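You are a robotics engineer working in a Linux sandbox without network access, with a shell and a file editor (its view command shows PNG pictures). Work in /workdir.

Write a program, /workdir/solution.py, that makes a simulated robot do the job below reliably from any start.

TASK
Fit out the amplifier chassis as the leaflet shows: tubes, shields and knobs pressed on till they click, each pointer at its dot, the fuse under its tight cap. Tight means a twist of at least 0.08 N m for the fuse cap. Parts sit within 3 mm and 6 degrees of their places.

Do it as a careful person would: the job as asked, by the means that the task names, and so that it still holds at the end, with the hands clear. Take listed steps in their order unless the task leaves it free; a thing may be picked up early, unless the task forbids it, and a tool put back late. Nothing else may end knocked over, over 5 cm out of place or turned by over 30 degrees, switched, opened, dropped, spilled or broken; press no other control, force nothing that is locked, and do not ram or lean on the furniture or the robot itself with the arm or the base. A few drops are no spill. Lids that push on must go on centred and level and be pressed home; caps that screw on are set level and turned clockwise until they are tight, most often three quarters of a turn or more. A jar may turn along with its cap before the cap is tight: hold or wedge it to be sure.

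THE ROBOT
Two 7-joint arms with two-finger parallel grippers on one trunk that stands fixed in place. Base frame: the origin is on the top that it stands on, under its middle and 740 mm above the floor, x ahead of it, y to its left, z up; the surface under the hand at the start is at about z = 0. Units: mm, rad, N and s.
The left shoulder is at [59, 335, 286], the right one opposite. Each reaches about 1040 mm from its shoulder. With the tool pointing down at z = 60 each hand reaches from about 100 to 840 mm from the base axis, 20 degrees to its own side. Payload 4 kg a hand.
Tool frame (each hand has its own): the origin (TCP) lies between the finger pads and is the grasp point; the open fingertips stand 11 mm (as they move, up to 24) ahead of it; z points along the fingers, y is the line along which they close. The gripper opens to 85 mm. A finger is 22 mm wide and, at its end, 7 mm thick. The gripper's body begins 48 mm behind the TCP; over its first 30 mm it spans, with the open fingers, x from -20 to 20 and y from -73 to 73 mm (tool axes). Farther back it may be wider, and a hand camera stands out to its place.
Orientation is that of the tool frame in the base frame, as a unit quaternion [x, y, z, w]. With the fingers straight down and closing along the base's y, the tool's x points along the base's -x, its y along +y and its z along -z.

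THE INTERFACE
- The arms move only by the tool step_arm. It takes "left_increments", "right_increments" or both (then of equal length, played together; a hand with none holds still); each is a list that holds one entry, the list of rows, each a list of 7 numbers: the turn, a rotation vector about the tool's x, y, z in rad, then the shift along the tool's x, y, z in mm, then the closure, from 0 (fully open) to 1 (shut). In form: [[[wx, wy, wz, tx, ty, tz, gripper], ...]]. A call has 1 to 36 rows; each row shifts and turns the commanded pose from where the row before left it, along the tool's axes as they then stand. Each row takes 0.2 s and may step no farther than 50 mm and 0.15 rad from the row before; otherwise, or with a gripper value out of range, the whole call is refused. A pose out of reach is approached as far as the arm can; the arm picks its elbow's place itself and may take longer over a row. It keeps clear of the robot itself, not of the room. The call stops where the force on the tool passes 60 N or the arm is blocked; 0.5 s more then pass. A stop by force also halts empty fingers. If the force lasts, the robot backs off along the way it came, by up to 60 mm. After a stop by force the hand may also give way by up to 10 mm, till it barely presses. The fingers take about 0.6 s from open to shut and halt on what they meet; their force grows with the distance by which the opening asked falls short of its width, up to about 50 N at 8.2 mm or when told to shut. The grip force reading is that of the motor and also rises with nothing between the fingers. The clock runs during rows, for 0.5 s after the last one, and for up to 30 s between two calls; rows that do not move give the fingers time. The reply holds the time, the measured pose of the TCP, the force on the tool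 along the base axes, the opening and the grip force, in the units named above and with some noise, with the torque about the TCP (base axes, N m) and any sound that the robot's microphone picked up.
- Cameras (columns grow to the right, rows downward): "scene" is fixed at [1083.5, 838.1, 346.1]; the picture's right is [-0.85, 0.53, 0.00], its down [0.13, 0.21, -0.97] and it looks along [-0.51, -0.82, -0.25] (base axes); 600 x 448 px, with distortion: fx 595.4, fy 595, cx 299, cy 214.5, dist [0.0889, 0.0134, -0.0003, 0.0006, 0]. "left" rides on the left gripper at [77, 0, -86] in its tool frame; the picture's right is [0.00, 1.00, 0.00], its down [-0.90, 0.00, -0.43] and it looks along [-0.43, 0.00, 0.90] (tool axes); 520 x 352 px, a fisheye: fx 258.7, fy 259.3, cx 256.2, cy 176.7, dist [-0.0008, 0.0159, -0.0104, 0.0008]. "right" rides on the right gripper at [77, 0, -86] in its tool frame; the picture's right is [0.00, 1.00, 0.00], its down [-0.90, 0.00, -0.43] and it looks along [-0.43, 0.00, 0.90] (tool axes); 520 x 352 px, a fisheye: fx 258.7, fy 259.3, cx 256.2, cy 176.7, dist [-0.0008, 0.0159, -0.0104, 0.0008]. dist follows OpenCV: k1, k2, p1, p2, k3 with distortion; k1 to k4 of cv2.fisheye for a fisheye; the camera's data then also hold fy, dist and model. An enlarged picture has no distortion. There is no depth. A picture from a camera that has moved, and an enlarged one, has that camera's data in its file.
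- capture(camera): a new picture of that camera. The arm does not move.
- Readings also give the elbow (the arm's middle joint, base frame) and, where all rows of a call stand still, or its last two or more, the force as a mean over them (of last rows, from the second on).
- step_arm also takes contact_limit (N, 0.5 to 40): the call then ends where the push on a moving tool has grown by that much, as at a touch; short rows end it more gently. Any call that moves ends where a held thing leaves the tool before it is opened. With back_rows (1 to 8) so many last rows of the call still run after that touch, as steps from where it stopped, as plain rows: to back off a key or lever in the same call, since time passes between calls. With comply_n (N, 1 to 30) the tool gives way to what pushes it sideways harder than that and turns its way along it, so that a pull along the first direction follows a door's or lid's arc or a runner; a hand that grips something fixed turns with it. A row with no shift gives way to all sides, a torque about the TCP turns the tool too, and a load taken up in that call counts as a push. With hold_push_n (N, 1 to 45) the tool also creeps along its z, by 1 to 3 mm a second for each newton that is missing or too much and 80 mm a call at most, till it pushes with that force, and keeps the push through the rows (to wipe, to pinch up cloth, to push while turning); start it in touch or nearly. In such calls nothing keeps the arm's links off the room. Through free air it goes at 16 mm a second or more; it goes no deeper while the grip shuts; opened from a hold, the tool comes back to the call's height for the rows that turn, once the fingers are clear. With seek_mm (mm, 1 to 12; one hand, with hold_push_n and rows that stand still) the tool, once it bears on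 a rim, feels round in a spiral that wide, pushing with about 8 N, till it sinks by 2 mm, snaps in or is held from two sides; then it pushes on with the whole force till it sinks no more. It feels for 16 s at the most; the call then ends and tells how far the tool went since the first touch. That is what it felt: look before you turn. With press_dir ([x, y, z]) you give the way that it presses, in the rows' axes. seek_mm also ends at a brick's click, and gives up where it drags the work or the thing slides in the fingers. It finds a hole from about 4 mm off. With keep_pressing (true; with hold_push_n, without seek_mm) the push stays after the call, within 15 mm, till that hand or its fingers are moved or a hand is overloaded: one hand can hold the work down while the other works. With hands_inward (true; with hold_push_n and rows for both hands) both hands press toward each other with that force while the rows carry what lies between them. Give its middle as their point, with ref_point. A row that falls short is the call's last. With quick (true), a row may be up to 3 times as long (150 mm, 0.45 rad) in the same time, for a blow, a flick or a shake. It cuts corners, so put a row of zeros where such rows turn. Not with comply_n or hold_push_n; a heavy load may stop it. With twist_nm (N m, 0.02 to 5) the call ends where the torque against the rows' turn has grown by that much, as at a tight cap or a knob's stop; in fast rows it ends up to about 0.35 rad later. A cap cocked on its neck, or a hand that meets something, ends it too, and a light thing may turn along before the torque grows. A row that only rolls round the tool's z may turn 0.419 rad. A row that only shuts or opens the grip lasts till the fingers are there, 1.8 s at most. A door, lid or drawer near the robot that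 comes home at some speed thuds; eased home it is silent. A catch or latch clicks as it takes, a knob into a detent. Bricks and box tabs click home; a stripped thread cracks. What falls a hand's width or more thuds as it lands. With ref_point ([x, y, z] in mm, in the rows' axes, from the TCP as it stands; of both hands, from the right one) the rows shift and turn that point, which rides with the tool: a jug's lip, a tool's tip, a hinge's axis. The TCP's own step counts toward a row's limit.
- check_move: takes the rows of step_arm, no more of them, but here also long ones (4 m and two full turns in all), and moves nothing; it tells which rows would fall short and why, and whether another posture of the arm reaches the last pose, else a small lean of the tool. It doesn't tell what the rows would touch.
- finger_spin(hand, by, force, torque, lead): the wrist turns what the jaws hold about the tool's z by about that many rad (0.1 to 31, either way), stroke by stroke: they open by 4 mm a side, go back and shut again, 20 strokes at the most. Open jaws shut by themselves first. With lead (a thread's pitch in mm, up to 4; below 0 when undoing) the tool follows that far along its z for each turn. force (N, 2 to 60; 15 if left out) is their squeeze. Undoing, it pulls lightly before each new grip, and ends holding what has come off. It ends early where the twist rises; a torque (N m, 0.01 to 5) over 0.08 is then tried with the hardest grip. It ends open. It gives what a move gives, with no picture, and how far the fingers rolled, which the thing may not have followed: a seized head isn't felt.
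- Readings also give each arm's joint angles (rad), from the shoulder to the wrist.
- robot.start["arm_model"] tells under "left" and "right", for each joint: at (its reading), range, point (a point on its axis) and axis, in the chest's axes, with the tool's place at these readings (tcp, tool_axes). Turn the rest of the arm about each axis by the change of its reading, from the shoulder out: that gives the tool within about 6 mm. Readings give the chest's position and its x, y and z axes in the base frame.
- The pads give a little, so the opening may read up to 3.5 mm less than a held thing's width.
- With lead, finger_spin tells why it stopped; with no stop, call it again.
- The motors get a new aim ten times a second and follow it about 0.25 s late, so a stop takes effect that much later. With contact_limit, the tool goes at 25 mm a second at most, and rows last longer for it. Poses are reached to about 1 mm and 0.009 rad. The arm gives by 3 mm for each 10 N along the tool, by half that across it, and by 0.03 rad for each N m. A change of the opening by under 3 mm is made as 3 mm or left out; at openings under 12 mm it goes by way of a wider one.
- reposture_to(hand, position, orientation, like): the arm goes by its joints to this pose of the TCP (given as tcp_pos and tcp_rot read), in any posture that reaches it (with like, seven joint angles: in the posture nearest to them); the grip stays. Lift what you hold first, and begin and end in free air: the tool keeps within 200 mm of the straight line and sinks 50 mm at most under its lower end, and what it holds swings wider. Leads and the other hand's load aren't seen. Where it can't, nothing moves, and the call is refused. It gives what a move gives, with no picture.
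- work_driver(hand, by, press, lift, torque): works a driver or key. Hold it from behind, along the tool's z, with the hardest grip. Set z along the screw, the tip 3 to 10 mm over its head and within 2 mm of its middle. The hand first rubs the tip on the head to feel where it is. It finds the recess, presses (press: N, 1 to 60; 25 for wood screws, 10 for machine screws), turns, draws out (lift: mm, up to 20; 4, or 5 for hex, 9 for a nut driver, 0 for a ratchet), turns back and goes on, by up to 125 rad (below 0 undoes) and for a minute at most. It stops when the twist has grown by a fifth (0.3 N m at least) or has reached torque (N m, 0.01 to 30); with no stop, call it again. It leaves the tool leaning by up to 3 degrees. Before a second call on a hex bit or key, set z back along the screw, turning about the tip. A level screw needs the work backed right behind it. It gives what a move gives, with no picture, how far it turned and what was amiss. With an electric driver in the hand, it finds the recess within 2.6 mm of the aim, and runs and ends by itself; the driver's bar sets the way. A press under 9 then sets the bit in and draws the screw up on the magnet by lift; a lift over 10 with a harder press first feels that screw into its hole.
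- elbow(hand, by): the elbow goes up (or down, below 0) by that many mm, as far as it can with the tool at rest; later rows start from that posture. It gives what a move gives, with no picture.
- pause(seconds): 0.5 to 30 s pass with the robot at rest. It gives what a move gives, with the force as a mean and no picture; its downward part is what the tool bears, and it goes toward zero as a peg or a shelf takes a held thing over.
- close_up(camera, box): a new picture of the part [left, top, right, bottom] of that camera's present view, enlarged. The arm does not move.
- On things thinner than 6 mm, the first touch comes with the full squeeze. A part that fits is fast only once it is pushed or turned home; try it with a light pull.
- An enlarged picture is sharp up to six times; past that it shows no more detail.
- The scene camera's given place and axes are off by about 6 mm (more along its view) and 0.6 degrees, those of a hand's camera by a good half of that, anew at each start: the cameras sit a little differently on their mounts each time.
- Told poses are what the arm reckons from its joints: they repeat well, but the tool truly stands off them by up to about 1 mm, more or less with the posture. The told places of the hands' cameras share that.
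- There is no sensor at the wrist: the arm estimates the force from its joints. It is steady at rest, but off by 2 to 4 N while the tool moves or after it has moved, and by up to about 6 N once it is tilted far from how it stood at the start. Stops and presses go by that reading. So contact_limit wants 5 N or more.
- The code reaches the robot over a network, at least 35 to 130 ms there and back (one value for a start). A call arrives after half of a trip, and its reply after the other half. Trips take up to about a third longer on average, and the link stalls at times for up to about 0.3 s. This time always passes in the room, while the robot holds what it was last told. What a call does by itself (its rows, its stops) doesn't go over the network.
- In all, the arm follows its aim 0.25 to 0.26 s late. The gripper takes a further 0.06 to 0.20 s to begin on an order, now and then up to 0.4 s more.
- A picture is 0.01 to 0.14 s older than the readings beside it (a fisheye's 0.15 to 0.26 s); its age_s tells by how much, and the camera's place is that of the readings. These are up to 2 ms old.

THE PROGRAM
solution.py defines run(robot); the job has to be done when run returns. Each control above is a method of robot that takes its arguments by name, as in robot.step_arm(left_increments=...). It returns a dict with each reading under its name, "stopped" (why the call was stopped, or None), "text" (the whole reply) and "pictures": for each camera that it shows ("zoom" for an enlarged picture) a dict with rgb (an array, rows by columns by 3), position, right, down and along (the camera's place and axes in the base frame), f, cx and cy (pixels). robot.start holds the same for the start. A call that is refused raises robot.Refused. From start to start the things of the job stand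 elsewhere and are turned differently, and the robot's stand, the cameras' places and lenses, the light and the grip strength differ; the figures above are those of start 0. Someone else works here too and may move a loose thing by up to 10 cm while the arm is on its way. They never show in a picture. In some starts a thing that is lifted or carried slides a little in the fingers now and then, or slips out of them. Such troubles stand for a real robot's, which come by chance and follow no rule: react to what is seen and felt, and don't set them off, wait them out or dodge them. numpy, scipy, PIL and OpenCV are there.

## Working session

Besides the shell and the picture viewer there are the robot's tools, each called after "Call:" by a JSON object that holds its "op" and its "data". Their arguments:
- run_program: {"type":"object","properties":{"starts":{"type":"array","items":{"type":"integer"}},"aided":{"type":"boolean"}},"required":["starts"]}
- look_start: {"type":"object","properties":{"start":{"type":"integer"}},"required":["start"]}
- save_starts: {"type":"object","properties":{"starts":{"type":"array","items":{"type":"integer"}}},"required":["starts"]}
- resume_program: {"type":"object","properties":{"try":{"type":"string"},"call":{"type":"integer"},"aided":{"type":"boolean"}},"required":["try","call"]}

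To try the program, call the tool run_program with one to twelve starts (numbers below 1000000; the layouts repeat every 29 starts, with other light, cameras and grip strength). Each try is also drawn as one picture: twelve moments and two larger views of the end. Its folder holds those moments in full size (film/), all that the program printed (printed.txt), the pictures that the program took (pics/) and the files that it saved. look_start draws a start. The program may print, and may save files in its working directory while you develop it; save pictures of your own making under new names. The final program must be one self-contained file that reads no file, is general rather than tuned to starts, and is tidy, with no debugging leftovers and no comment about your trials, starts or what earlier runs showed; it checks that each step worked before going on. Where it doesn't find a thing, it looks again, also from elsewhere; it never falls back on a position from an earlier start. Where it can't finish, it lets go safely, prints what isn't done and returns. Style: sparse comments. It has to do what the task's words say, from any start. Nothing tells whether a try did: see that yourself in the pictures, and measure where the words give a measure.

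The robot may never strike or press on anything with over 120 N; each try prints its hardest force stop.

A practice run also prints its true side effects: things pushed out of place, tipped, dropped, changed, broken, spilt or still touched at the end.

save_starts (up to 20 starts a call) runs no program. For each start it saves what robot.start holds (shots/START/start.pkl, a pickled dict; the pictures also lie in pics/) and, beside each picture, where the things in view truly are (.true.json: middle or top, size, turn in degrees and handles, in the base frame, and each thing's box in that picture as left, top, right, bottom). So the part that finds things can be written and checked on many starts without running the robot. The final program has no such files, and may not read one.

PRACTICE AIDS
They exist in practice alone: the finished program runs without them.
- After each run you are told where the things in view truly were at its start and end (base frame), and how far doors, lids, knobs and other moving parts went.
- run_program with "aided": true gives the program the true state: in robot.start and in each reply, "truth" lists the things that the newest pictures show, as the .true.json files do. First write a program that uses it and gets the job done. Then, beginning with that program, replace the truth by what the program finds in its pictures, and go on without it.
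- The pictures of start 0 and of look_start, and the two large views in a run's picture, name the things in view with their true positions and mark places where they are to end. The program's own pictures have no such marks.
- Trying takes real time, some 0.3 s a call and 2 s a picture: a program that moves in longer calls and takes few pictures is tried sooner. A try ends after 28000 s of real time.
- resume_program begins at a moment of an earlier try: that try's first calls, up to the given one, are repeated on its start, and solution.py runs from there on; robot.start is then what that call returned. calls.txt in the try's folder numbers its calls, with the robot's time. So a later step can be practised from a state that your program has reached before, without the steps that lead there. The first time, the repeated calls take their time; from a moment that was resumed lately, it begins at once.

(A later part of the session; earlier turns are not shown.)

```bash
cd /workdir && cat src/30_view.py src/40_chassis.py src/45_parts.py
```

```text
# ---------------------------------------------------------------- pictures

def told_pose(picture):
    R = np.c_[picture['right'], picture['down'], picture['along']]
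    return Pose(vec(*picture['position']), Rotation.from_matrix(R).as_matrix())


def nudge(error):
    """A small displacement: three shifts, then three turns in degrees."""
    return Pose(error[:3], Rotation.from_rotvec(np.radians(error[3:])).as_matrix())


def project(lens, eye, points):
    local = (points - eye.p) @ eye.R
    flat, depth = local[..., :2], local[..., 2:]
    if lens.get('model') == 'fisheye':
        angle = np.arctan2(norm(flat)[..., None], depth)
        flat = unit(flat) * angle * np.polyval([*lens['dist'][::-1], 1], np.minimum(angle, 1.3) ** 2)
    else:
        flat = flat / np.maximum(depth, 1)
    return flat * [lens['f'], lens.get('fy', lens['f'])] + [lens['cx'], lens['cy']]


def sample(image, pixels):
    pixels = np.clip(pixels, -1e4, 1e4).astype(np.float32)
    return cv2.remap(image, pixels[..., 0], pixels[..., 1], cv2.INTER_LINEAR, borderMode=cv2.BORDER_REPLICATE)


def in_sight(origin, points, solids):
    """Which points no solid's box hides from the origin."""
    seen, ways = np.ones(points.shape[:-1], bool), unit(points - origin)
    for solid in solids:
        toward_it = solid.frame.p - origin
        if toward_it @ toward_it - (ways @ toward_it).max(initial=0) ** 2 > solid.half @ solid.half:
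            continue
        eye, ray = -toward_it @ solid.frame.R, (points - origin) @ solid.frame.R + 1e-9
        a, b = (-solid.half - eye) / ray, (solid.half - eye) / ray
        enter, leave = np.minimum(a, b).max(-1), np.maximum(a, b).min(-1)
        seen &= (enter > leave) | (enter > 0.999) | (leave < 0)
    return seen


class View:
    def __init__(self, picture, arm):
        self.lens, self.arm, self.told = picture, arm, told_pose(picture)
        self.image = cv2.GaussianBlur(picture['rgb'].astype(np.float32), (0, 0), 0.6)
        self.free = np.ones(self.image.shape[:2], np.uint8)
        self.free[[0, 1, -2, -1]] = self.free[:, [0, 1, -2, -1]] = 0
        self.mask_fingers(float(arm.reading('finger_gap')))

    @property
    def eye(self):
        return self.told @ nudge(self.arm.mount_error)

    @property
    def tool(self):
        return self.told @ self.arm.mount.inverse()

    @cached_property
    def colours(self):
        """The picture's opponent colours less the bench's."""
        colours = opponents(self.image)
        seen = cv2.blur(colours, (5, 5))[self.free > 0][::5]
        bench = self.arm.bench_colour
        for width in (0.05, 0.04, 0.03):
            near = (np.abs(seen - bench) < [1.5, width, 3 * width]).all(1)
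            if near.mean() > 0.04:
                bench = np.median(seen[near], 0)
        return colours - bench.astype(np.float32)

    @cached_property
    def likeness(self):
        """For each named colour, how like it each pixel is, from 0 to 1."""
        light, red, blue = cv2.split(cv2.GaussianBlur(self.colours, (0, 0), 1.1))
        tint = red + 0.25 * blue
        glare = tint + 0.1 * blue + 0.25 * np.maximum(light - 0.15, 0)
        grey = band(tint, 0.02, 0.065, 0.16, 0.21) * band(blue, -0.27, -0.18, 0.2, 0.3)
        return dict(bench=band(glare, -0.06, -0.025, 0.025, 0.06) * band(blue, -0.2, -0.12, 0.16, 0.24),
                    paper=band(glare, 0.025, 0.06, 0.2, 0.28) * band(blue, -0.28, -0.18, 0.18, 0.28),
                    wood=band(red, 0.1, 0.16, 0.34, 0.42) * band(blue, -0.7, -0.55, -0.28, -0.18),
                    metal=grey, black=grey * np.clip(0.5 - 1.3 * light, 0.3, 1),
                    cream=band(red, 0.04, 0.08, 0.17, 0.22) * band(blue, -0.3, -0.24, -0.11, -0.06) * np.clip(1 + 2 * light, 0, 1),
                    brown=band(red, 0.25, 0.38, 0.62, 0.8) * np.clip(0.3 - 3 * light, 0, 1),
                    red=band(red, 0.3, 0.5, 2, 3) * band(blue, -0.65, -0.52, 0, 0.1),
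                    blue=band(red, -2, -1, -0.3, -0.15) * band(blue, 0.3, 0.5, 2, 3))

    def project(self, points):
        return project(self.lens, self.eye, points)

    def pick(self, image, points):
        return sample(image, self.project(points).reshape(len(points), -1, 2)).reshape(points.shape[:-1] + image.shape[2:])

    def mask_fingers(self, gap):
        h, tip, slack = gap / 2, fingertip(gap), 1 if self.arm.mount_error.any() else 6
        blocks = [(11, h, h + 8, tip, tip - 38), (8, h, h + 14, tip - 5, tip - 38), (20, h - 2, h + 36, tip - 36, -75),
                  (20, 0, h, -47, -75)]
        for (x, near, far, front, back), side in itertools.product(blocks, (-1, 1)):
            corners = grid(np.linspace(-x - slack, x + slack, 3), side * np.linspace(near - slack, far + slack, 3),
                           np.linspace(back, front + slack, 3))
            outline = cv2.convexHull(self.project(self.tool.apply(corners)).round().astype(np.int32))
            cv2.fillConvexPoly(self.free, outline, 0)

    def shows(self, points, solids=()):
        """Which points are in the picture with nothing in front of them."""
        pixels = self.project(points).round().astype(int)
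        rows, columns = self.free.shape
        seen = self.free[pixels[..., 1].clip(0, rows - 1), pixels[..., 0].clip(0, columns - 1)] > 0
        return seen & in_sight(self.eye.p, points, solids)

    def find_edges(self, points, outward, tangents, tints, reach):
        """Looks across model edges for the strongest step; a tint is the colour step outward, or zero for any.

        Returns the strengths, the pixels found and the picture's directions across the edges.
        """
        pixels = self.project(points)
        along = unit(self.project(points + 0.1 * tangents) - pixels)
        across = along[:, ::-1] * [1, -1]
        across *= np.sign(((self.project(points + 0.1 * outward) - pixels) * across).sum(1) + 1e-12)[:, None]
        span = np.maximum(reach * self.lens['f'] / norm(points - self.eye.p), 2)
        count = 2 * int(min(span.max(), 30)) + 5
        offsets = span[:, None] * np.linspace(-1, 1, count)
        line = pixels[:, None] + offsets[..., None] * across[:, None]
        profile = sum(sample(self.image, line + shift * along[:, None]) for shift in (-1, 0, 1)) / 3
        pitch = offsets[:, 1] - offsets[:, 0]
        step = np.gradient(profile, axis=1) / (pitch[:, None, None] * (profile.mean((1, 2), keepdims=True) + 25))
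        strength = np.where(tints.any(1)[:, None], np.einsum('nkc,nc->nk', step, unit(tints)), norm(step))
        best, rows = strength[:, 1:-1].argmax(1) + 1, np.arange(len(points))
        before, peak, after = (strength[rows, best + k] for k in (-1, 0, 1))
        fine = np.clip(0.5 * (after - before) / np.maximum(2 * peak - before - after, 1e-6), -1, 1)
        found = pixels + (offsets[rows, best] + fine * pitch)[:, None] * across
        return np.where(peak >= np.maximum(before, after), peak, 0), found, across


class Sheet:
    """A level raster over the bench: rows run along x, columns along y."""

    def __init__(self, xs, ys, pitch):
        self.pitch, self.origin = pitch, vec(xs[0], ys[0])
        self.xy = np.stack(np.meshgrid(np.arange(*xs, pitch), np.arange(*ys, pitch), indexing='ij'), -1)

    def points(self, z):
        return np.dstack([self.xy, np.full(self.xy.shape[:2], z)])

    def cell(self, points):
        index = ((points[..., :2] - self.origin) / self.pitch).round().astype(int)
        return tuple(np.moveaxis(index.clip(0, np.subtract(self.xy.shape[:2], 1)), -1, 0))


def band(values, a, b, c, d):
    """Rises from 0 at a to 1 at b, and falls from c to d."""
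    return np.clip(np.minimum((values - a) / (b - a), (d - values) / (d - c)), 0, 1)


def opponents(rgb):
    """Log brightness, red against green, blue against yellow."""
    r, g, b = np.moveaxis(np.log(np.asarray(rgb, np.float32) + 12), -1, 0)
    return np.stack([(r + g + b) / 3, r - g, b - (r + g) / 2], -1)


def match_edges(view, frame, edges, reach, solids):
    """Those of a thing's level edge points that were found, their pixels and the directions across them."""
    local, outward, tints = edges
    points, outward = frame.apply(local), outward @ frame.R.T
    strength, pixels, across = view.find_edges(points, outward, np.cross(UP, outward), tints, reach)
    seen = view.shows(points + UP, solids)
    good = seen & (strength > 0.035)
    return local[good], pixels[good], across[good], seen.sum()


def fit_edges(view, frame, edges, solids=(), reaches=(4, 2.5, 1.2, 0.8)):
    """The thing's frame as this view shows it, and the share of its visible edges that agree."""
    for reach in reaches:
        local, pixels, across, seen = match_edges(view, frame, edges, reach, solids)
        if len(local) < 30:
            return frame, 0.
        scale = norm(frame.apply(local) - view.eye.p) / view.lens['f']

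        def moved(v):
            return frame @ placed(v[0], v[1], v[3], v[2])

        def misses(v):
            miss = ((view.project(moved(v).apply(local)) - pixels) * across).sum(1) * scale
            return np.r_[miss, 0.15 * moved(v).p[2], 0.02 * v]

        fit = least_squares(misses, np.zeros(4), loss='cauchy', f_scale=reach / 4)
        frame = moved(fit.x)
    return frame, (np.abs(fit.fun[:-5]) < 0.5).sum() / seen


def edge_model(circles, lines):
    """Points, outward directions and colour steps of level circles and straight edges."""
    edges = []
    for places, radius, z, tint in circles:
        ways = toward(np.arange(0, 360, 15 if radius > 5 else 22.5))
        edges += [(vec(*place, z) + radius * way, way, tint) for place in places for way in ways]
    for middle, way, half, tint in lines:
        edges += [(middle + s * np.cross(UP, way), way, tint) for s in np.linspace(-half, half, int(half / 4))]
    return [np.array(column, float) for column in zip(*edges)]


def best_match(image, draw, radius, sheet, yaws, method=cv2.TM_CCOEFF_NORMED):
    """Score and pose of the best match of a pattern; draw(x, y) gives its channels and where it counts."""
    steps = np.arange(-int(radius / sheet.pitch), int(radius / sheet.pitch) + 1) * sheet.pitch
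    x, y = np.meshgrid(steps, steps, indexing='ij')
    border = len(steps) // 2
    image = cv2.copyMakeBorder(image.astype(np.float32), *[border] * 4, cv2.BORDER_REPLICATE)
    best = (-1, None)
    for yaw in yaws:
        c, s, _ = toward(yaw)
        pattern, mask = draw(c * x + s * y, c * y - s * x)
        score = cv2.matchTemplate(image, pattern.astype(np.float32), method, mask=mask.astype(np.uint8))
        score[~(np.abs(score) <= 1)] = -1
        cell = np.unravel_index(score.argmax(), score.shape)
        if score[cell] > best[0]:
            best = (score[cell], placed(*sheet.xy[cell], yaw))
    return best


# ---------------------------------------------------------------- the chassis
# Its frame: origin on the bench under the middle of the row of small sockets, x toward the knobs.

DECK = 54.
OCTALS = [(-58, -60), (-58, 0), (-58, 60)]
NOVALS = [(0, -30), (0, 30), (0, 90)]
SHAFTS = [(56, -90), (56, -30), (56, 30), (56, 90)]
DOTS = [(32.5, y) for _, y in SHAFTS]
HOLDER = (10, -125)
BRIGHTER, DARKER, REDDER = (1, 1, 1), (-1, -1, -1), (1, -0.5, -0.5)

CHASSIS_EDGES = edge_model(
    [(DOTS, 3.5, DECK, DARKER), (SHAFTS[:1], 17.5, DECK, np.negative(REDDER)), (SHAFTS[1:3], 17.5, DECK, (0, 1, 1)),
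     (SHAFTS[3:], 17.5, DECK, DARKER), (OCTALS, 10, 65.6, BRIGHTER), (NOVALS, 6.65, 63.4, (1, 0.4, 0.1))],
    [(vec(57 + 30.93 * side, 0, DECK), (side, 0, 0), 168, BRIGHTER) for side in (-1, 1)]
    + [(vec(57, 173.8 * side, DECK), (0, side, 0), 26, BRIGHTER) for side in (-1, 1)])


def chassis_solids(frame):
    solids = [Box(frame, (-96, 95), (-180, 180), (0, DECK))]
    for side in (-1, 1):
        solids += [Box(frame, (-70, -42), (95 * side, 168 * side), (0, 115)),
                   Box(frame, (-86, -24), (104 * side, 155 * side), (0, 111))]
    for places, radius, top in ((OCTALS, 18, 66), (NOVALS, 11.5, 63.5), (SHAFTS, 3.2, 70.5), ([HOLDER], 11, 75)):
        solids += [Rod(frame @ placed(*place), radius, (DECK - 1, top)) for place in places]
    return solids


def draw_chassis(x, y):
    rgb = np.full(x.shape + (3,), (120, 120, 90))
    rgb[(np.abs(x) < 95) & (np.abs(y) < 180)] = (165, 140, 105)
    rgb[(np.abs(x - 57) < 31) & (np.abs(y) < 174)] = (85, 90, 80)
    rgb[(np.abs(x + 56) < 28) & (np.abs(np.abs(y) - 132) < 34)] = (60, 48, 38)
    dark = (50, 38, 28)
    for places, radius, colour in ((OCTALS, 18, (220, 195, 150)), (OCTALS, 10, dark), (NOVALS, 11.5, (150, 85, 42)),
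                                   (NOVALS, 6.5, dark), (SHAFTS[:1], 17.5, (190, 60, 40)), (SHAFTS[1:3], 17.5, (75, 60, 48)),
                                   (SHAFTS[3:], 17.5, (220, 180, 115)), ([HOLDER], 11, dark)):
        for a, b in places:
            rgb[np.hypot(x - a, y - b) < radius] = colour
    return cv2.GaussianBlur(opponents(rgb) * [1, 2, 2], (0, 0), 0.8), (np.abs(x) < 102) & (np.abs(y) < 186)


def spot_chassis(view):
    sheet = Sheet((400, 900), (view.eye.p[1] - 520, view.eye.p[1] + 520), 5)
    score, rough = best_match(opponents(view.pick(view.image, sheet.points(DECK + 4))) * [1, 2, 2], draw_chassis, 215, sheet,
                              range(0, 360, 8))
    sheet = Sheet(rough.p[0] + vec(-230, 230), rough.p[1] + vec(-230, 230), 2.5)
    return best_match(opponents(view.pick(view.image, sheet.points(DECK + 4))) * [1, 2, 2], draw_chassis, 215, sheet,
                      rough.yaw + np.arange(-6, 6.1, 1.5))


def calibrate(arm, views, frame, solids):
    """Finds how the hand's camera sits on its mount from views of the chassis; returns the chassis frame."""
    matches = []
    for view in views:
        seen, share = fit_edges(view, frame, CHASSIS_EDGES, solids, (9, 6, 4, 2.5, 1.2))
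        if share > 0.45:
            matches.append((view, *match_edges(view, seen, CHASSIS_EDGES, 1, solids)[:3]))
    if len(matches) < 3:
        raise Trouble('too few clear views of the chassis')

    def misses(v):
        chassis, shifts = frame @ placed(*v[6:9]), v[9:].reshape(-1, 3)
        terms = [0.3 * v[:3] / 4, 0.3 * v[3:6] / 0.4, 0.3 * shifts.ravel() / 0.4]
        for (view, local, pixels, across), shift in zip(matches, shifts):
            eye = view.told @ nudge(v[:6]) + shift
            miss = ((project(view.lens, eye, chassis.apply(local)) - pixels) * across).sum(1)
            terms.append(0.3 * np.arcsinh(miss / 0.3) / 3)
        return np.concatenate(terms)

    fit = least_squares(misses, np.r_[arm.mount_error, np.zeros(3 + 3 * len(matches))])
    arm.mount_error = fit.x[:6]
    return frame @ placed(*fit.x[6:9])


# ---------------------------------------------------------------- the loose parts
# A part's frame: origin under its foot, z along its axis, x along the pointer.


@dataclass(frozen=True, eq=False)
class Kind:
    name: str
    hull: tuple
    skin: tuple
    waist: tuple
    droop: float = 0.

    @property
    def length(self):
        return self.hull[-1][1]

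    @property
    def radius(self):
        return max(r for _, _, r in self.hull)

    @cache
    def probes(self, pitch):
        """Points over the opaque skin, the same just clear of the hull, normals scaled by area, and colours."""
        probes = []
        for (z0, r0, _), (z1, r1, colour) in zip(self.skin, self.skin[1:]):
            rings = int(np.hypot(z1 - z0, r1 - r0) / pitch + 1) if colour else 0
            for a in (np.arange(rings) + 0.5) / max(rings, 1):
                r, z = r0 + a * (r1 - r0), z0 + a * (z1 - z0)
                count = max(int(2 * np.pi * r / pitch + 1), 6)
                hull = max(radius for low, high, radius in self.hull if low <= z <= high)
                for way in toward((np.arange(count) + a * rings / 2) * 360 / count):
                    normal = ((z1 - z0) * way - (r1 - r0) * UP) * 2 * np.pi * r / (rings * count)
                    beside = z * UP + (r if z0 == z1 else hull) * way + 3.5 * unit(normal)
                    probes.append((z * UP + r * way, beside, normal, colour))
        return [np.array(column) for column in zip(*probes)]


def octal(name, length, base):
    return Kind(name, ((0, 10, 10), (10, 32, 16.5), (32, length - 9, 15), (length - 9, length, 11)),
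                ((0, 0, None), (0, 9, 'metal'), (10, 9, 'metal'), (10, 16.5, base), (32, 16.5, base), (32, 9, base), (41, 9, None),
                 (length - 17, 9, 'black'), (length - 10, 13, None), (length - 1, 8, 'metal'), (length - 1, 0, 'metal')),
                (35, length - 9, 30), 2.)


def knob(colour):
    return Kind(f'{colour} knob', ((0, 4, 14), (4, 19, 12)),
                ((0, 14, None), (3, 14, colour), (4, 12, colour), (19, 11, colour), (19, 0, colour)),
                (6, 19, 23))


RECTIFIER, POWER = octal('rectifier tube', 76, 'brown'), octal('power tube', 88, 'black')
PREAMP = Kind('preamp tube', ((0, 7, 6.5), (7, 48, 11), (48, 55, 8)),
              ((0, 0, None), (0, 6, 'metal'), (6, 6, 'metal'), (13, 6.5, None), (39, 6.5, 'black'), (41.5, 9.5, None),
               (51, 6.5, 'metal'), (51, 0, 'metal')), (8, 48, 22))
SHIELD = Kind('tube shield', ((0, 63, 15),),
              ((0, 12, None), (0, 15, 'blue'), (9, 15, 'blue'), (9, 13.5, 'blue'), (60, 13.5, 'blue'), (63, 11, 'blue'), (63, 6, 'blue')),
              (0, 62, 30))
FUSE = Kind('fuse', ((0, 32, 3.2),), ((0, 3, None), (32, 3, 'metal'), (32, 0, 'metal')), (0, 32, 6))
CAP = Kind('fuse cap', ((0, 24, 13),), ((0, 13, None), (24, 13, 'black'), (24, 0, 'black')), (0, 24, 26))
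KNOBS = RED, BLACK, CREAM = knob('red'), knob('black'), knob('cream')


def agreement(views, kind, poses, pitch, solids=None):
    """How much more its colours show inside the part's outline than outside, at each pose; and its area.

    With solids, the poses lie close together and what is hidden at the first is left out.
    """
    points, beside, normals, colours = kind.probes(pitch)
    sums, whole = np.zeros((2, 2, len(poses.p))), 0
    for view in views:
        eyes = poses.inverse().apply(view.eye.p[None])
        facing = (unit(eyes - points) * unit(normals)).sum(-1)
        whole = np.maximum(whole, np.maximum(facing, 0) @ norm(normals))
        for total, spots, weights in zip(sums, (points, beside), (facing, 1 - 3 * np.abs(facing))):
            used = weights.max(0) > 0
            if solids is not None:
                used &= view.shows(poses[0].apply(spots), solids)
            if used.any():
                weights = np.maximum(weights[:, used], 0) * norm(normals[used])
                pixels = view.project(poses.apply(spots[used]))
                like = np.zeros(weights.shape)
                for colour in set(colours[used]):
                    like[:, colours[used] == colour] = sample(view.likeness[colour], pixels[:, colours[used] == colour])
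                weights *= sample(view.free, pixels)
                total += [(weights * like).sum(1), weights.sum(1)]
    inside, outside = sums[:, 0] / (sums[:, 1] + 10)
    return (inside - outside) * np.minimum(sums[0, 1] / (0.7 * whole), 1), whole


def resting(kind, spots, lying, floor=0.):
    """Poses of a part that lies or stands with its middle over the spots (x, y, yaw)."""
    R = turn('z', spots[:, 2]) @ turn('y', (90. + kind.droop) * lying)
    middles = np.c_[spots[:, :2], np.full(len(spots), floor + (kind.radius if lying else kind.length / 2))]
    return Pose(middles - kind.length / 2 * R[..., 2], R)


@dataclass(eq=False)
class Part:
    kind: Kind
    pose: Pose
    score: float = 0.
    area: float = 0.

    @property
    def lying(self):
        return bool(abs(self.pose.z[2]) < 0.5)

    @property
    def middle(self):
        return self.pose.at(0, 0, self.kind.length / 2)

    @property
    def evidence(self):
        upright_on_pins = self.kind.hull[0][2] < self.kind.radius and not self.lying and self.pose.p[2] < 3
        return (self.score - (0.42 if upright_on_pins else 0.3)) * self.area

    @property
    def solids(self):
        return [Rod(self.pose, r, (z0, z1)) for z0, z1, r in self.kind.hull]

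    @property
    def balls(self):
        count = int(self.kind.length / self.kind.radius) + 1
        heights = np.linspace(0.7 * self.kind.radius, self.kind.length - 0.7 * self.kind.radius, count)
        return self.pose.apply(heights[:, None] * UP), np.full(count, float(self.kind.radius))

    def overlaps(self, other):
        axis = self.pose.apply(np.linspace(5, self.kind.length - 5, 9)[:, None] * UP)
        return min(solid.distance(axis).min() for solid in other.solids) < 0.4 * self.kind.radius


def fit_part(views, kind, spot, lying, solids, steps=(4, 2), floor=0.):
    """The part's best pose near the spot (x, y, yaw)."""
    for step in steps:
        moves = step * grid((0, -1, 1), (0, -1, 1), (0, -1.5, 1.5) if lying else [0])
        for _ in range(4):
            poses = resting(kind, spot + moves, lying, floor)
            scores, areas = agreement(views, kind, poses, 1 + 1.2 * step, solids)
            best = scores.argmax()
            spot = spot + moves[best]
            if best == 0 or scores[best] < 0.12:
                break
        if scores[best] < 0.15:
            break
    return Part(kind, poses[best], scores[best], areas[best])


def spot_parts(views, kind, lying, seeds, floor=0.):
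    """Spots (x, y, yaw) among the seeds at which a view seems to show such a part."""
    yaws = np.arange(0, 360 if lying else 1, 15)
    spots = np.c_[np.repeat(seeds, len(yaws), 0), np.tile(yaws, len(seeds))]
    scores = np.concatenate([agreement(views, kind, resting(kind, some, lying, floor), 10)[0]
                             for some in np.array_split(spots, len(spots) // 1000 + 1)])
    found = []
    while scores.max() > 0.17 and len(found) < 9:
        found.append(spots[scores.argmax()])
        scores[(norm(spots[:, :2] - found[-1][:2]) < 20) & (np.abs(wrap(spots[:, 2] - found[-1][2], 180)) < 40)] = 0
    return found


def pointer(views, part):
    """The contrast and the heading of the stripe on a part's top."""
    angles, contrast, count = np.arange(0, 360, 4), 0, 0
    points = part.pose.at(0, 0, part.kind.length) + toward(angles)[:, None] * np.arange(3., 9.)[:, None]
    for view in views:
        if view.shows(points).all():
            light = view.pick(view.colours[..., 0], points).mean(1)
            contrast, count = contrast + light - np.median(light), count + 1
    contrast = ndimage.gaussian_filter1d((-1 if part.kind is CREAM else 1) * (contrast + 0. * angles), 2, mode='wrap')
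    return contrast.max() / max(count, 1), angles[contrast.argmax()]


def sections(views, part, zs, xs):
    """For each view that shows them, points over the part's outline: along its axis, and across it as seen."""
    for view in views:
        across = unit(np.cross(part.pose.z, view.eye.p - part.middle))
        points = part.pose.apply(zs[:, None] * UP)[:, None] + xs[:, None] * across
        if view.shows(points).all():
            yield view, points


def rightness(views, part):
    """Above zero if a lying shield or preamp tube has its ends the way round that its pose says."""
    if part.kind is SHIELD:
        zs, xs = vec(3, 5, 7, 56, 58, 60), np.arange(-17.5, 17.6, 0.5)
        return sum(view.pick(view.likeness['blue'], points).sum(1) @ np.sign(30 - zs) / 6
                   for view, points in sections(views, part, zs, xs))
    zs, xs = vec(*range(5, 11), *range(42, 48)), np.arange(-7, 7.1, 0.5)
    return sum(view.pick(view.colours[..., 0], points).mean(1) @ np.sign(zs - 30) for view, points in sections(views, part, zs, xs))


def refine(views, part, solids):
    """Sets a part's pose as finely as close views allow."""
    spot = vec(*part.middle[:2], heading(part.pose.z))
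    fits = [fit_part(views, part.kind, spot + [0, 0, flip], part.lying, solids, (2, 1, 0.5))
            for flip in (0, 180)[:1 + (part.lying and part.kind in (SHIELD, PREAMP))]]
    part.pose = max(fits, key=lambda fit: rightness(views, fit) if len(fits) > 1 else 0).pose
    if len(fits) > 1: print('   flip', [(round(f.score, 2), round(rightness(views, f), 2)) for f in fits])
    if part.kind in KNOBS:
        part.pose = placed(*part.pose.p[:2], pointer(views, part)[1])


def octal_kind(views, pose, solids):
    """Tells the two large tubes apart by the colour of the base."""
    ways = toward(np.arange(0, 360, 10.))
    points = pose.apply(np.concatenate([16.2 * ways + z * UP for z in (20, 26, 32)]))
    normals, brown, total = np.tile(ways @ pose.R.T, (3, 1)), 0, 0
    for view in views:
        weights = np.maximum((unit(view.eye.p - points) * normals).sum(1) - 0.05, 0) * view.shows(points, solids)
        brown, total = brown + weights @ view.pick(view.likeness['brown'], points), total + weights.sum()
    return RECTIFIER if brown > 0.3 * total else POWER
```

```bash
cd /workdir && cat src/50_bench.py src/60_plan.py
```

```text
# ---------------------------------------------------------------- the bench and what stands on it

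RACK_TOP = 20.
RACK_LARGE = [(-45, y) for y in (-58, 0, 58)]
RACK_SMALL = [(20, y) for y in (-58, 0, 58)]
RACK_FUSE = [(62, 29)]
CLUTTER_HEIGHT = 85.
RACK_EDGES = edge_model(
    [(RACK_LARGE, 10.5, RACK_TOP, BRIGHTER), (RACK_SMALL, 7.2, RACK_TOP, BRIGHTER)],
    [(vec(80 * side, 0, RACK_TOP), (side, 0, 0), 80, (-1, -0.6, -0.2)) for side in (-1, 1)]
    + [(vec(0, 85 * side, RACK_TOP), (0, side, 0), 75, (-1, -0.6, -0.2)) for side in (-1, 1)])


def bench_colour(view, chassis):
    """The commonest colour round the chassis, in opponent colours."""
    points = chassis.apply(grid(np.arange(-130, 131, 6), np.arange(-450, 451, 6), [0]))
    colours = opponents(view.pick(view.image, points[view.shows(points, chassis_solids(chassis)[:5])]))
    alike = (np.abs(colours[::7, None] - colours) < [0.6, 0.025, 0.06]).all(-1)
    return np.median(colours[alike[alike.sum(1).argmax()]], 0)


def leaflet_solids(frame):
    """A leaflet's stand: the foot plate, the board that leans back along x, and its two struts."""
    board = frame @ Pose(vec(-94, 0, 0), turn('y', 30.))
    solids = [Box(frame, (-97, 97), (-210, 210), (0, 3)), Box(board, (-3, 3), (-210, 210), (0, 307))]
    strut = frame @ Pose(vec(92, 0, 0), turn('y', -15.))
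    return solids + [Box(strut, (-70, 0), (y - 3, y + 3), (0, 225)) for y in (-140, 140)]


def leaflet_outline(margin):
    """Points along the rims of board and plate, that far outside them."""
    slope = vec(0.5, 0, 0.866)
    points = [vec(-94, y, 0) + (307 + margin) * slope for y in np.linspace(-200, 200, 16)]
    points += [vec(x + np.sign(x) * margin, y, 0) for x in (-97, 97) for y in np.linspace(-200, 200, 12)]
    for y in (-210 - margin, 210 + margin):
        points += [vec(-94, y, 0) + s * slope for s in np.linspace(20, 297, 10)]
        points += [vec(x, y, 0) for x in np.linspace(-80, 87, 6)]
    return np.array(points)


def fit_leaflet(views, frame):
    """Shifts a leaflet till there is paper just inside its outline and none outside; returns the contrast too."""
    for step, margin in ((20, 16), (12, 12), (8, 8), (4, 6), (2, 4), (1, 4), (0, 9)):
        frames = [frame @ placed(*move * [step, step, step / 4]) for move in grid(*[(0, -1, 1)] * 3)]
        inner, outer = (np.array([f.apply(outline) for f in frames]) for outline in map(leaflet_outline, (-margin, margin)))
        score, count = 0, 30
        for view in views:
            seen = view.shows(inner[0]) & view.shows(outer[0])
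            inside, outside = (view.pick(view.likeness['paper'], points) for points in (inner, outer))
            score, count = score + ((2 * inside - 1 - outside) * seen).sum(1), count + seen.sum()
        frame = frames[score.argmax()]
    return score.max() / count, frame


def draw_footprint(x, y):
    beyond = np.maximum(np.abs(x) - 97, np.abs(y) - 210)
    return np.where(beyond < 0, 1, -1) / (beyond < 24).sum(), beyond < 24


def draw_rack(x, y):
    beyond = np.maximum(np.abs(x) - 80, np.abs(y) - 85)
    return np.where(beyond < 0, 1, -2) / (beyond < 16).sum(), beyond < 16


def spot_rack(view, solids):
    """The rack's frame as this view shows it, and the share of its edges that agree."""
    sheet = Sheet((300, 960), view.eye.p[1] + vec(-330, 330), 3)
    points = sheet.points(RACK_TOP)
    wood = 0.9 * view.pick(view.likeness['wood'], points) * view.shows(points, solids)
    rough = best_match(wood, draw_rack, 140, sheet, range(0, 90, 4), cv2.TM_CCORR)[1]
    return max((fit_edges(view, rough @ placed(0, 0, yaw), RACK_EDGES, solids, (7, 4, 2.5, 1.2, 0.8))
                for yaw in range(0, 360, 90)), key=lambda fit: fit[1])


def convex(mask):
    hull = cv2.convexHull(np.argwhere(mask)[:, ::-1].astype(np.int32))
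    return cv2.fillConvexPoly(np.zeros(mask.shape, np.uint8), hull, 1) > 0


class Clutter(Box):
    """Whatever else stands on the bench, as columns over its footprint."""

    def __init__(self, sheet, mask):
        super().__init__(placed(0, 0), (-2000, 2000), (-2000, 2000), (0, CLUTTER_HEIGHT))
        self.sheet = sheet
        self.away = ndimage.distance_transform_edt(~mask) * sheet.pitch if mask.any() else np.full(mask.shape, 99.)

    def outside(self, local):
        return np.array([self.away[self.sheet.cell(local.T)] - 0.5, local[2] - self.half[2]])


class Bench:
    """What is known of the bench and of the things on it."""

    def __init__(self, chassis):
        self.chassis, self.rack, self.leaflets, self.clutter = chassis, None, [], []
        self.loose, self.fitted = [], []
        self.sheet = Sheet((200, 1000), chassis.p[1] + vec(-760, 640), 4)
        self.top = self.stand = self.bare = None

    @property
    def fixtures(self):
        solids = chassis_solids(self.chassis)
        for frame in self.leaflets:
            plate, *boards = leaflet_solids(frame)
            solids += [plate] + [board.grown(4) for board in boards]
        return solids + ([Box(self.rack, (-80, 80), (-85, 85), (0, RACK_TOP))] if self.rack else [])

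    @property
    def screens(self):
        """What hides parts from view."""
        return [solid for solid in self.fixtures if solid.half.max() > 20 and solid.half[2] > 2] \
            + [Box(frame, (-60, 80), (-150, 150), (0, 12)) for frame in self.leaflets]

    def solids(self, without=None):
        parts = [part for part in self.loose + self.fitted if part is not without]
        return self.fixtures + self.clutter + [solid for part in parts for solid in part.solids]

    def covered(self, solids, margin):
        points = self.sheet.points(2)
        return np.any([solid.distance(points) < margin for solid in solids], 0)

    def shares(self, views, name, solids=()):
        """How like the colour each view shows each cell of the bench, and whether it shows the cell."""
        points = self.sheet.points(0)
        seen = np.array([view.shows(points, solids) & (unit(view.eye.p - points)[..., 2] > 0.55) for view in views])
        return seen * [view.pick(view.likeness[name], points) for view in views], seen

    def find_leaflets(self, views):
        bare = ndimage.binary_opening(self.shares(views, 'bench')[0].max(0) > 0.5)
        self.top = convex(ndimage.binary_opening(bare, iterations=5))
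        paper, seen = self.shares(views, 'paper')
        evidence = np.where(bare, -1, paper.sum(0) / np.maximum(seen.sum(0), 1))
        evidence[self.covered(chassis_solids(self.chassis)[:1], 5) | ~self.top] = -0.5
        self.leaflets = []
        for _ in range(3):
            rough = best_match(evidence, draw_footprint, 270, self.sheet, range(0, 180, 6), cv2.TM_CCORR)[1]
            score, frame = max((fit_leaflet(views, rough @ placed(x, 0, yaw)) for yaw in (0, 180) for x in (-40, 0, 40)),
                               key=lambda fit: fit[0])
            if score > 0.27:
                self.leaflets.append(frame)
            evidence[self.covered(leaflet_solids(frame if score > 0.27 else rough)[:1], 10)] = -1

    def find_rack(self, views):
        self.rack = None
        frame, share = max((spot_rack(view, self.screens) for view in views), key=lambda fit: fit[1])
        if share < 0.42:
            raise Trouble('the rack is not to be seen')
        self.rack = placed(*frame.p[:2], frame.yaw)
        wood, seen = self.shares(views, 'wood', self.screens)
        wood = (wood.sum(0) > 0.3 * seen.sum(0)) & ndimage.binary_erosion(self.top, iterations=5) & ~self.covered(self.fixtures, 8)
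        patches, count = ndimage.label(ndimage.binary_closing(ndimage.binary_opening(wood), iterations=4))
        self.stand = np.zeros(wood.shape, bool)
        for patch in range(1, count + 1):
            if (patches == patch).sum() > 200:
                self.stand |= convex(patches == patch)

    def refit_rack(self, views):
        fits = [fit_edges(view, self.rack, RACK_EDGES, self.screens[:3]) for view in views]
        frames = [frame for frame, share in fits if share > 0.4]
        if not frames:
            raise Trouble('the rack is not where it was')
        rack = placed(*np.mean([frame.p[:2] for frame in frames], 0), frames[0].yaw)
        for part in filter(self.in_rack, self.loose):
            part.pose = rack @ self.rack.inverse() @ part.pose
        self.rack = rack

    def in_rack(self, part):
        return not part.lying and bool((np.abs(self.rack.inverse().at(*part.pose.p)[:2]) < [80, 85]).all())

    def find_clutter(self, views):
        bench, seen = self.shares(views, 'bench', self.screens)
        self.bare, self.clutter = bench.sum(0) > 0.25 * seen.sum(0), []
        other = self.top & (seen.sum(0) > 1) & ~self.bare & ~self.covered(self.solids(), 6)
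        self.clutter = [Clutter(self.sheet, ndimage.binary_opening(other, iterations=3) | self.stand)]

    def free_places(self, part, lying):
        """Poses on the bare bench, away from its rim, at which the part would touch nothing."""
        inside = ndimage.binary_erosion(self.top, iterations=10) & (self.sheet.xy[..., 0] > 380)
        inside &= ndimage.binary_erosion(ndimage.binary_closing(self.bare, iterations=6), iterations=4)
        spots, yaws = self.sheet.xy[::6, ::6][inside[::6, ::6]], np.arange(0, 360, 20)
        places = resting(part.kind, np.c_[np.repeat(spots, len(yaws), 0), np.tile(yaws, len(spots))], lying)
        axes = places.apply(np.linspace(0, part.kind.length, 4)[:, None] * UP)
        room = np.min([solid.distance(axes).min(1) for solid in self.solids(part)], 0) - part.kind.radius
        return places[(room > 12) & inside[self.sheet.cell(axes)].all(1)]

    def candidates(self, views, sheet):
        """Whatever parts the views might show on the bench within the sheet."""
        points, screens = sheet.points(11), self.screens
        seen = np.array([view.shows(points, screens) for view in views])
        fused = {name: np.where(seen, [view.pick(view.likeness[name], points) for view in views], 1).min(0) * seen.any(0)
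                 for name in ('metal', 'black', 'brown', 'blue', 'red', 'cream')}
        plates = self.covered([leaflet_solids(frame)[0] for frame in self.leaflets] + screens[:1], 4)[self.sheet.cell(points)]
        fused['metal'] = np.where(plates, 2 * fused['black'] - 1, fused['metal']).clip(0) + fused['brown']
        under_boards = [Box(frame, (-94, 45), (-210, 210), (0, 12)) for frame in self.leaflets]
        allowed = ndimage.binary_erosion(self.top, iterations=2) & ~ndimage.binary_dilation(self.stand) \
            & ~self.covered(screens + under_boards, 4)
        found = []
        for kind in (RECTIFIER, POWER, PREAMP, SHIELD, CAP, *KNOBS):
            likely = cv2.GaussianBlur(fused[kind.skin[-1][2]], (0, 0), 1) > 0.3
            seeds = sheet.xy[likely & allowed[self.sheet.cell(points)]]
            for lying in (False, True)[:(1 + (kind.length > 40)) * bool(len(seeds))]:
                for spot in spot_parts(views, kind, lying, seeds):
                    showing = [view for view in views if view.shows(vec(*spot[:2], 15)[None], screens)[0]]
                    found += [fit_part(showing, kind, spot + [0, 0, flip], lying, screens)
                              for flip in (0, 180)[:(1 + lying) * bool(showing)]]
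        nearest = min([frame.p[0] for frame in self.leaflets], default=350)
        return [part for part in found if allowed[self.sheet.cell(part.middle)]
                and (part.middle[0] > nearest or part.kind in (SHIELD, *KNOBS))]

    def racked(self, views):
        """The parts that the views might show in the holes of the rack."""
        found = []
        for kind, holes, floor in ((None, RACK_LARGE, 10), (PREAMP, RACK_SMALL, 13), (FUSE, RACK_FUSE, 6)):
            for hole in holes:
                pose = self.rack @ placed(*hole, 0, floor)
                part = Part(kind or octal_kind(views, pose, self.screens), pose)
                (score,), (area,) = agreement(views, part.kind, pose[None], 2.5, self.screens)
                found.append(replace(part, score=score + 0.1, area=area))
        return found

    def take_stock(self, views, sheet, within=lambda part: True):
        """Puts the parts that best explain the views in place of those believed to be there."""
        kept, found = [part for part in self.loose if not within(part)], []
        for part in self.candidates(views, sheet) + self.racked(views):
            if part.score > 0.33 and part.kind.length < 30:
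                contrast, angle = pointer(views, part)
                if (contrast > 0.15) != (part.kind in KNOBS):
                    continue
                part.pose = placed(*part.pose.p[:2], angle)
            if part.score > 0.33:
                found.append(part)
        chosen = []
        for part in sorted(found, key=lambda part: -part.evidence):
            if not any(part.overlaps(other) or other.overlaps(part) for other in chosen):
                chosen.append(part)
        chosen = [part for part in chosen if within(part)]
        self.loose = chosen + [part for part in kept if not any(part.overlaps(other) for other in chosen)]
# ---------------------------------------------------------------- planning grasps

LIFT = 50.


@dataclass
class Holds:
    """Ways to hold a part: tool poses in its frame, their costs, and the openings before and after shutting."""
    tool: Pose
    cost: np.ndarray
    opening: float
    width: float

    def __getitem__(self, index):
        return replace(self, tool=self.tool[index], cost=self.cost[index])

    def ranked(self, extra):
        """The holds that are possible at these extra costs, cheapest first."""
        cost = self.cost + extra
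        return replace(self, cost=cost)[np.argsort(cost)[:np.isfinite(cost).sum()]]

    def distinct(self):
        """The first of each set of holds that differ only by a turn about the part's axis."""
        keys = np.c_[self.tool.R[:, 2], self.tool.p[:, 2], norm(self.tool.p[:, :2])].round(1) + 0.
        return self[np.sort(np.unique(keys, axis=0, return_index=True)[1])]


@dataclass
class Plan:
    """Which arm takes a part with which hold, and where to: its seat, or a handier place on the bench."""
    arm: Arm
    part: Part
    hold: Holds
    goal: Pose
    cost: float
    seats: bool


@cache
def side_holds(kind, lying, firm):
    """Holds across the part's axis; firm ones bear the push into a socket."""
    low, high, width = kind.waist
    tip, stations = fingertip(width), np.arange(-12, kind.length + 24, 2 if kind.length < 40 else 4 if firm else 6)
    if lying:
        side, roll, tilt, station, shy = (
            grid((0, 1), [0], range(30, 76, 5), stations, (0, 3, 6)) if firm else
            grid((0, 1), (0, -12, 12, -20, 20, -27, 27), range(45, 136, 15), stations, (0, 2, 4, 6, 8, 10))).T
        corner = tip * np.sin(np.radians(tilt)) + 11 * np.abs(np.cos(np.radians(tilt)))
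        tool = Pose(station[:, None] * UP - (corner - kind.radius + 3.5 + shy)[:, None] * toward(roll),
                    lean(roll + 180 * side, tilt * (1 - 2 * side)))
        cost = np.abs(roll) / 6 + np.abs(tilt - (42 if firm else 90)) / 12
    else:
        azimuths = np.arange(22.5, 360, 45) if kind in KNOBS else np.arange(0, 360, 15)
        azimuth, tilt, station = grid(azimuths, range(-50, 51, 10), stations).T
        tool, cost = Pose(station[:, None] * UP, lean(azimuth, tilt)), np.abs(tilt) / 12
    heights = np.arange(0.5, kind.length)
    x, _, z = np.moveaxis(tool.inverse().apply(heights[:, None] * UP), -1, 0)
    on_pad = (np.abs(x) < 10) & (z < tip - 1) & (z > tip - 36)
    contact = (on_pad & (heights > (low if firm else min(low, 10))) & (heights < high)).sum(1)
    good = (contact >= 7) & ~((np.abs(x) < 21) & (z < -19)).any(1) & ~(firm & on_pad & (heights < low)).any(1)
    middle = (on_pad * heights).sum(1) / np.maximum(on_pad.sum(1), 1)
    bite = tip - np.where(on_pad, z, tip).min(1)
    cost = cost + 60 / np.maximum(contact, 1) + 15 / np.maximum(bite, 1) + np.abs(middle - kind.length / 2) / (20 if firm else 8)
    return Holds(tool, cost, 2 * kind.radius + 8, width)[good]


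@cache
def end_holds(kind):
    """Holds of a lying part by its two ends."""
    side, roll, pitch, skew, aside, shy = grid((-1, 1), range(-36, 37, 9), (0, -6, 6), (0, -7, 7), range(-6, 7, 2), (0, 3)).T
    R = lean(roll, 90 + pitch) @ turn('z', 90 * side + skew)
    depth = fingertip(kind.length) - kind.radius + 3.5 + shy
    tool = Pose(kind.length / 2 * UP - depth[:, None] * R[..., 2] + aside[:, None] * R[..., 0], R)
    cost = 14 + np.abs(roll) / 15 + (np.abs(pitch) + np.abs(skew)) / 4 + np.abs(aside) / 3 + shy / 2
    return Holds(tool, cost, min(kind.length + 12, OPEN), kind.length)


def rise_over(kind):
    """How far over its seat a part is clear of what it goes onto."""
    return 68. if kind is SHIELD else 36.


def strain(arm, tools, holds, solids, rise=LIFT):
    """Cost of coming straight down to each tool pose and gripping there; infinite where that cannot be done."""
    shape, tools = tools.p.shape[:-1], Pose(tools.p.reshape(-1, 3), tools.R.reshape(-1, 3, 3))
    slack = np.minimum(arm.outline(tools)[2], arm.outline(tools + rise * UP)[2])
    outward = (tools.R[..., 0] * toward(arm.azimuth(tools.p))).sum(-1) + tools.R[:, 2, 0]
    room, live = np.full(len(slack), 12.), np.flatnonzero(slack > 2)
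    for gap, height in ((holds.opening, 0), (holds.width, 0), *((holds.opening, rise / n) for n in (1, 2, 5))):
        for some in np.array_split(live, len(live) // 500 + 1):
            room[some] = np.minimum(room[some], arm.room(tools[some] + height * UP, gap, solids))
        live = live[room[live] > 0.5]
    cost = np.full(len(slack), np.inf)
    cost[live] = 16 / room[live] + 60 / np.minimum(slack[live] + 8, 80) + 0.4 * (1 - outward[live].clip(None, 1)) ** 2
    return cost.reshape(shape)


def solvable(arm, tool, rise=LIFT):
    low = arm.solve(tool)
    high = None if low is None else arm.solve(tool + rise * UP)
    return high is not None and np.abs(low - high).max() < 0.7


def pairings(arm, part, holds, goals, extra, solids, seats):
    """Plans for the holds and goals for which the arm has postures, cheapest first."""
    rise = rise_over(part.kind) if seats else LIFT
    costs = holds.cost[:, None] + extra + strain(arm, goals @ holds.tool[:, None], holds, solids, rise)
    can_pick, misses = cache(lambda i: solvable(arm, part.pose @ holds.tool[i])), 0
    for i, j in zip(*np.unravel_index(np.argsort(costs, None)[:np.isfinite(costs).sum()], costs.shape)):
        if can_pick(i):
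            if solvable(arm, goals[j] @ holds.tool[i], rise):
                yield Plan(arm, part, holds[i], goals[j], costs[i, j], seats)
            elif (misses := misses + 1) > 40:
                return


def seatings(kind, seat):
    yaws = np.arange(0, 1 if kind in KNOBS else 360, 10.)
    return seat @ Pose(np.zeros((len(yaws), 3)), turn('z', yaws))


def cheapest(plans):
    return min((plan for plan in plans if plan), key=lambda plan: plan.cost, default=None)


def plan_seating(arm, part, seat, solids):
    holds = side_holds(part.kind, part.lying, True)
    holds = holds.ranked(strain(arm, part.pose @ holds.tool, holds, solids))
    holds = holds if part.kind in KNOBS else holds.distinct()
    return next(pairings(arm, part, holds[:200], seatings(part.kind, seat), 0, solids, True), None)


def prospects(arm, kind, lying, places, seat, solids):
    """What it would cost the arm to seat a part from each of these places."""
    holds = side_holds(kind, lying, True)
    holds = holds if lying or kind in KNOBS else holds.distinct()
    holds = holds.ranked(strain(arm, seatings(kind, seat) @ holds.tool[:, None], holds, solids, rise_over(kind)).min(1))
    holds = holds[np.sort(np.unique(holds.tool.R[:, 2].round(1) + 0., axis=0, return_index=True)[1])[:5]]
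    return (holds.cost[:, None] + strain(arm, places @ holds.tool[:, None], holds, solids)).min(0, initial=np.inf)


def plan_shift(arms, part, seat, bench):
    """Lays a part at a free place from which it can be seated."""
    kind, lying, solids = part.kind, part.lying and part.kind.length > 30, bench.solids(part)
    places = bench.free_places(part, lying)
    places = places[::len(places.p) // 1500 + 1]
    later = np.min([prospects(arm, kind, lying, places, seat, solids) for arm in arms], 0)
    later += norm(places.p - part.pose.p) / 400
    order = np.argsort(later)[:min(np.isfinite(later).sum(), 120)]
    families = [side_holds(kind, part.lying, False)] + [end_holds(kind)] * bool(part.lying and 40 < kind.length < 78)
    plans = []
    for arm, holds in itertools.product(arms, families):
        holds = holds.ranked(strain(arm, part.pose @ holds.tool, holds, solids))
        holds = holds[np.sort(np.unique(holds.tool.R.round(1) + 0., axis=0, return_index=True)[1])[:12]]
        options = pairings(arm, part, holds, places[order], later[order], solids, False)
        plans.append(next((plan for plan in itertools.islice(options, 8)
                           if any(plan_seating(other, Part(kind, plan.goal), seat, solids) for other in arms)), None))
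    return cheapest(plans)


def plan_strokes(arms, cap, solids):
    """The arm, the hold at which a clockwise stroke begins, and the stroke's angle."""
    options, yaws = [], np.arange(0, -360, -15.)
    for arm in arms:
        holds = side_holds(CAP, False, True).distinct()
        tools = (cap.pose - 3 * UP) @ Pose(np.zeros((len(yaws), 3)), turn('z', yaws)) @ holds.tool[:, None]
        costs = np.tile(holds.cost[:, None] + strain(arm, tools, holds, solids), 2)
        for span in (2, 3, 4, 6):
            worst = np.lib.stride_tricks.sliding_window_view(costs, span + 1, 1).max(-1)[:, :len(yaws)] + 30 / span
            options += [(worst[i, j], span, arm, holds[i], yaws[j]) for i, j in np.argwhere(np.isfinite(worst))]
    for _, span, arm, hold, yaw in sorted(options, key=lambda option: option[0])[:150]:
        hold = replace(hold, tool=placed(0, 0, yaw) @ hold.tool)
        ends = [arm.solve(cap.pose @ placed(0, 0, -angle) @ hold.tool) for angle in (0, 15 * span)]
        if all(end is not None for end in ends) and np.abs(ends[0] - ends[1]).max() < 2.2 and solvable(arm, cap.pose @ hold.tool):
            return arm, hold, 15 * span
    raise Trouble('no way to turn the fuse cap')


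def centred(pose, kind, hold):
    """A part's pose in tool axes once the pads have squared it up between them."""
    planned, middle = hold.tool.inverse(), pose.at(0, 0, kind.length / 2) * [1, 0, 1]
    R = turn('y', np.degrees(Rotation.from_matrix(pose.R @ planned.R.T).as_rotvec()[1])) @ planned.R
    return Pose(middle - kind.length / 2 * R[:, 2], R)
```

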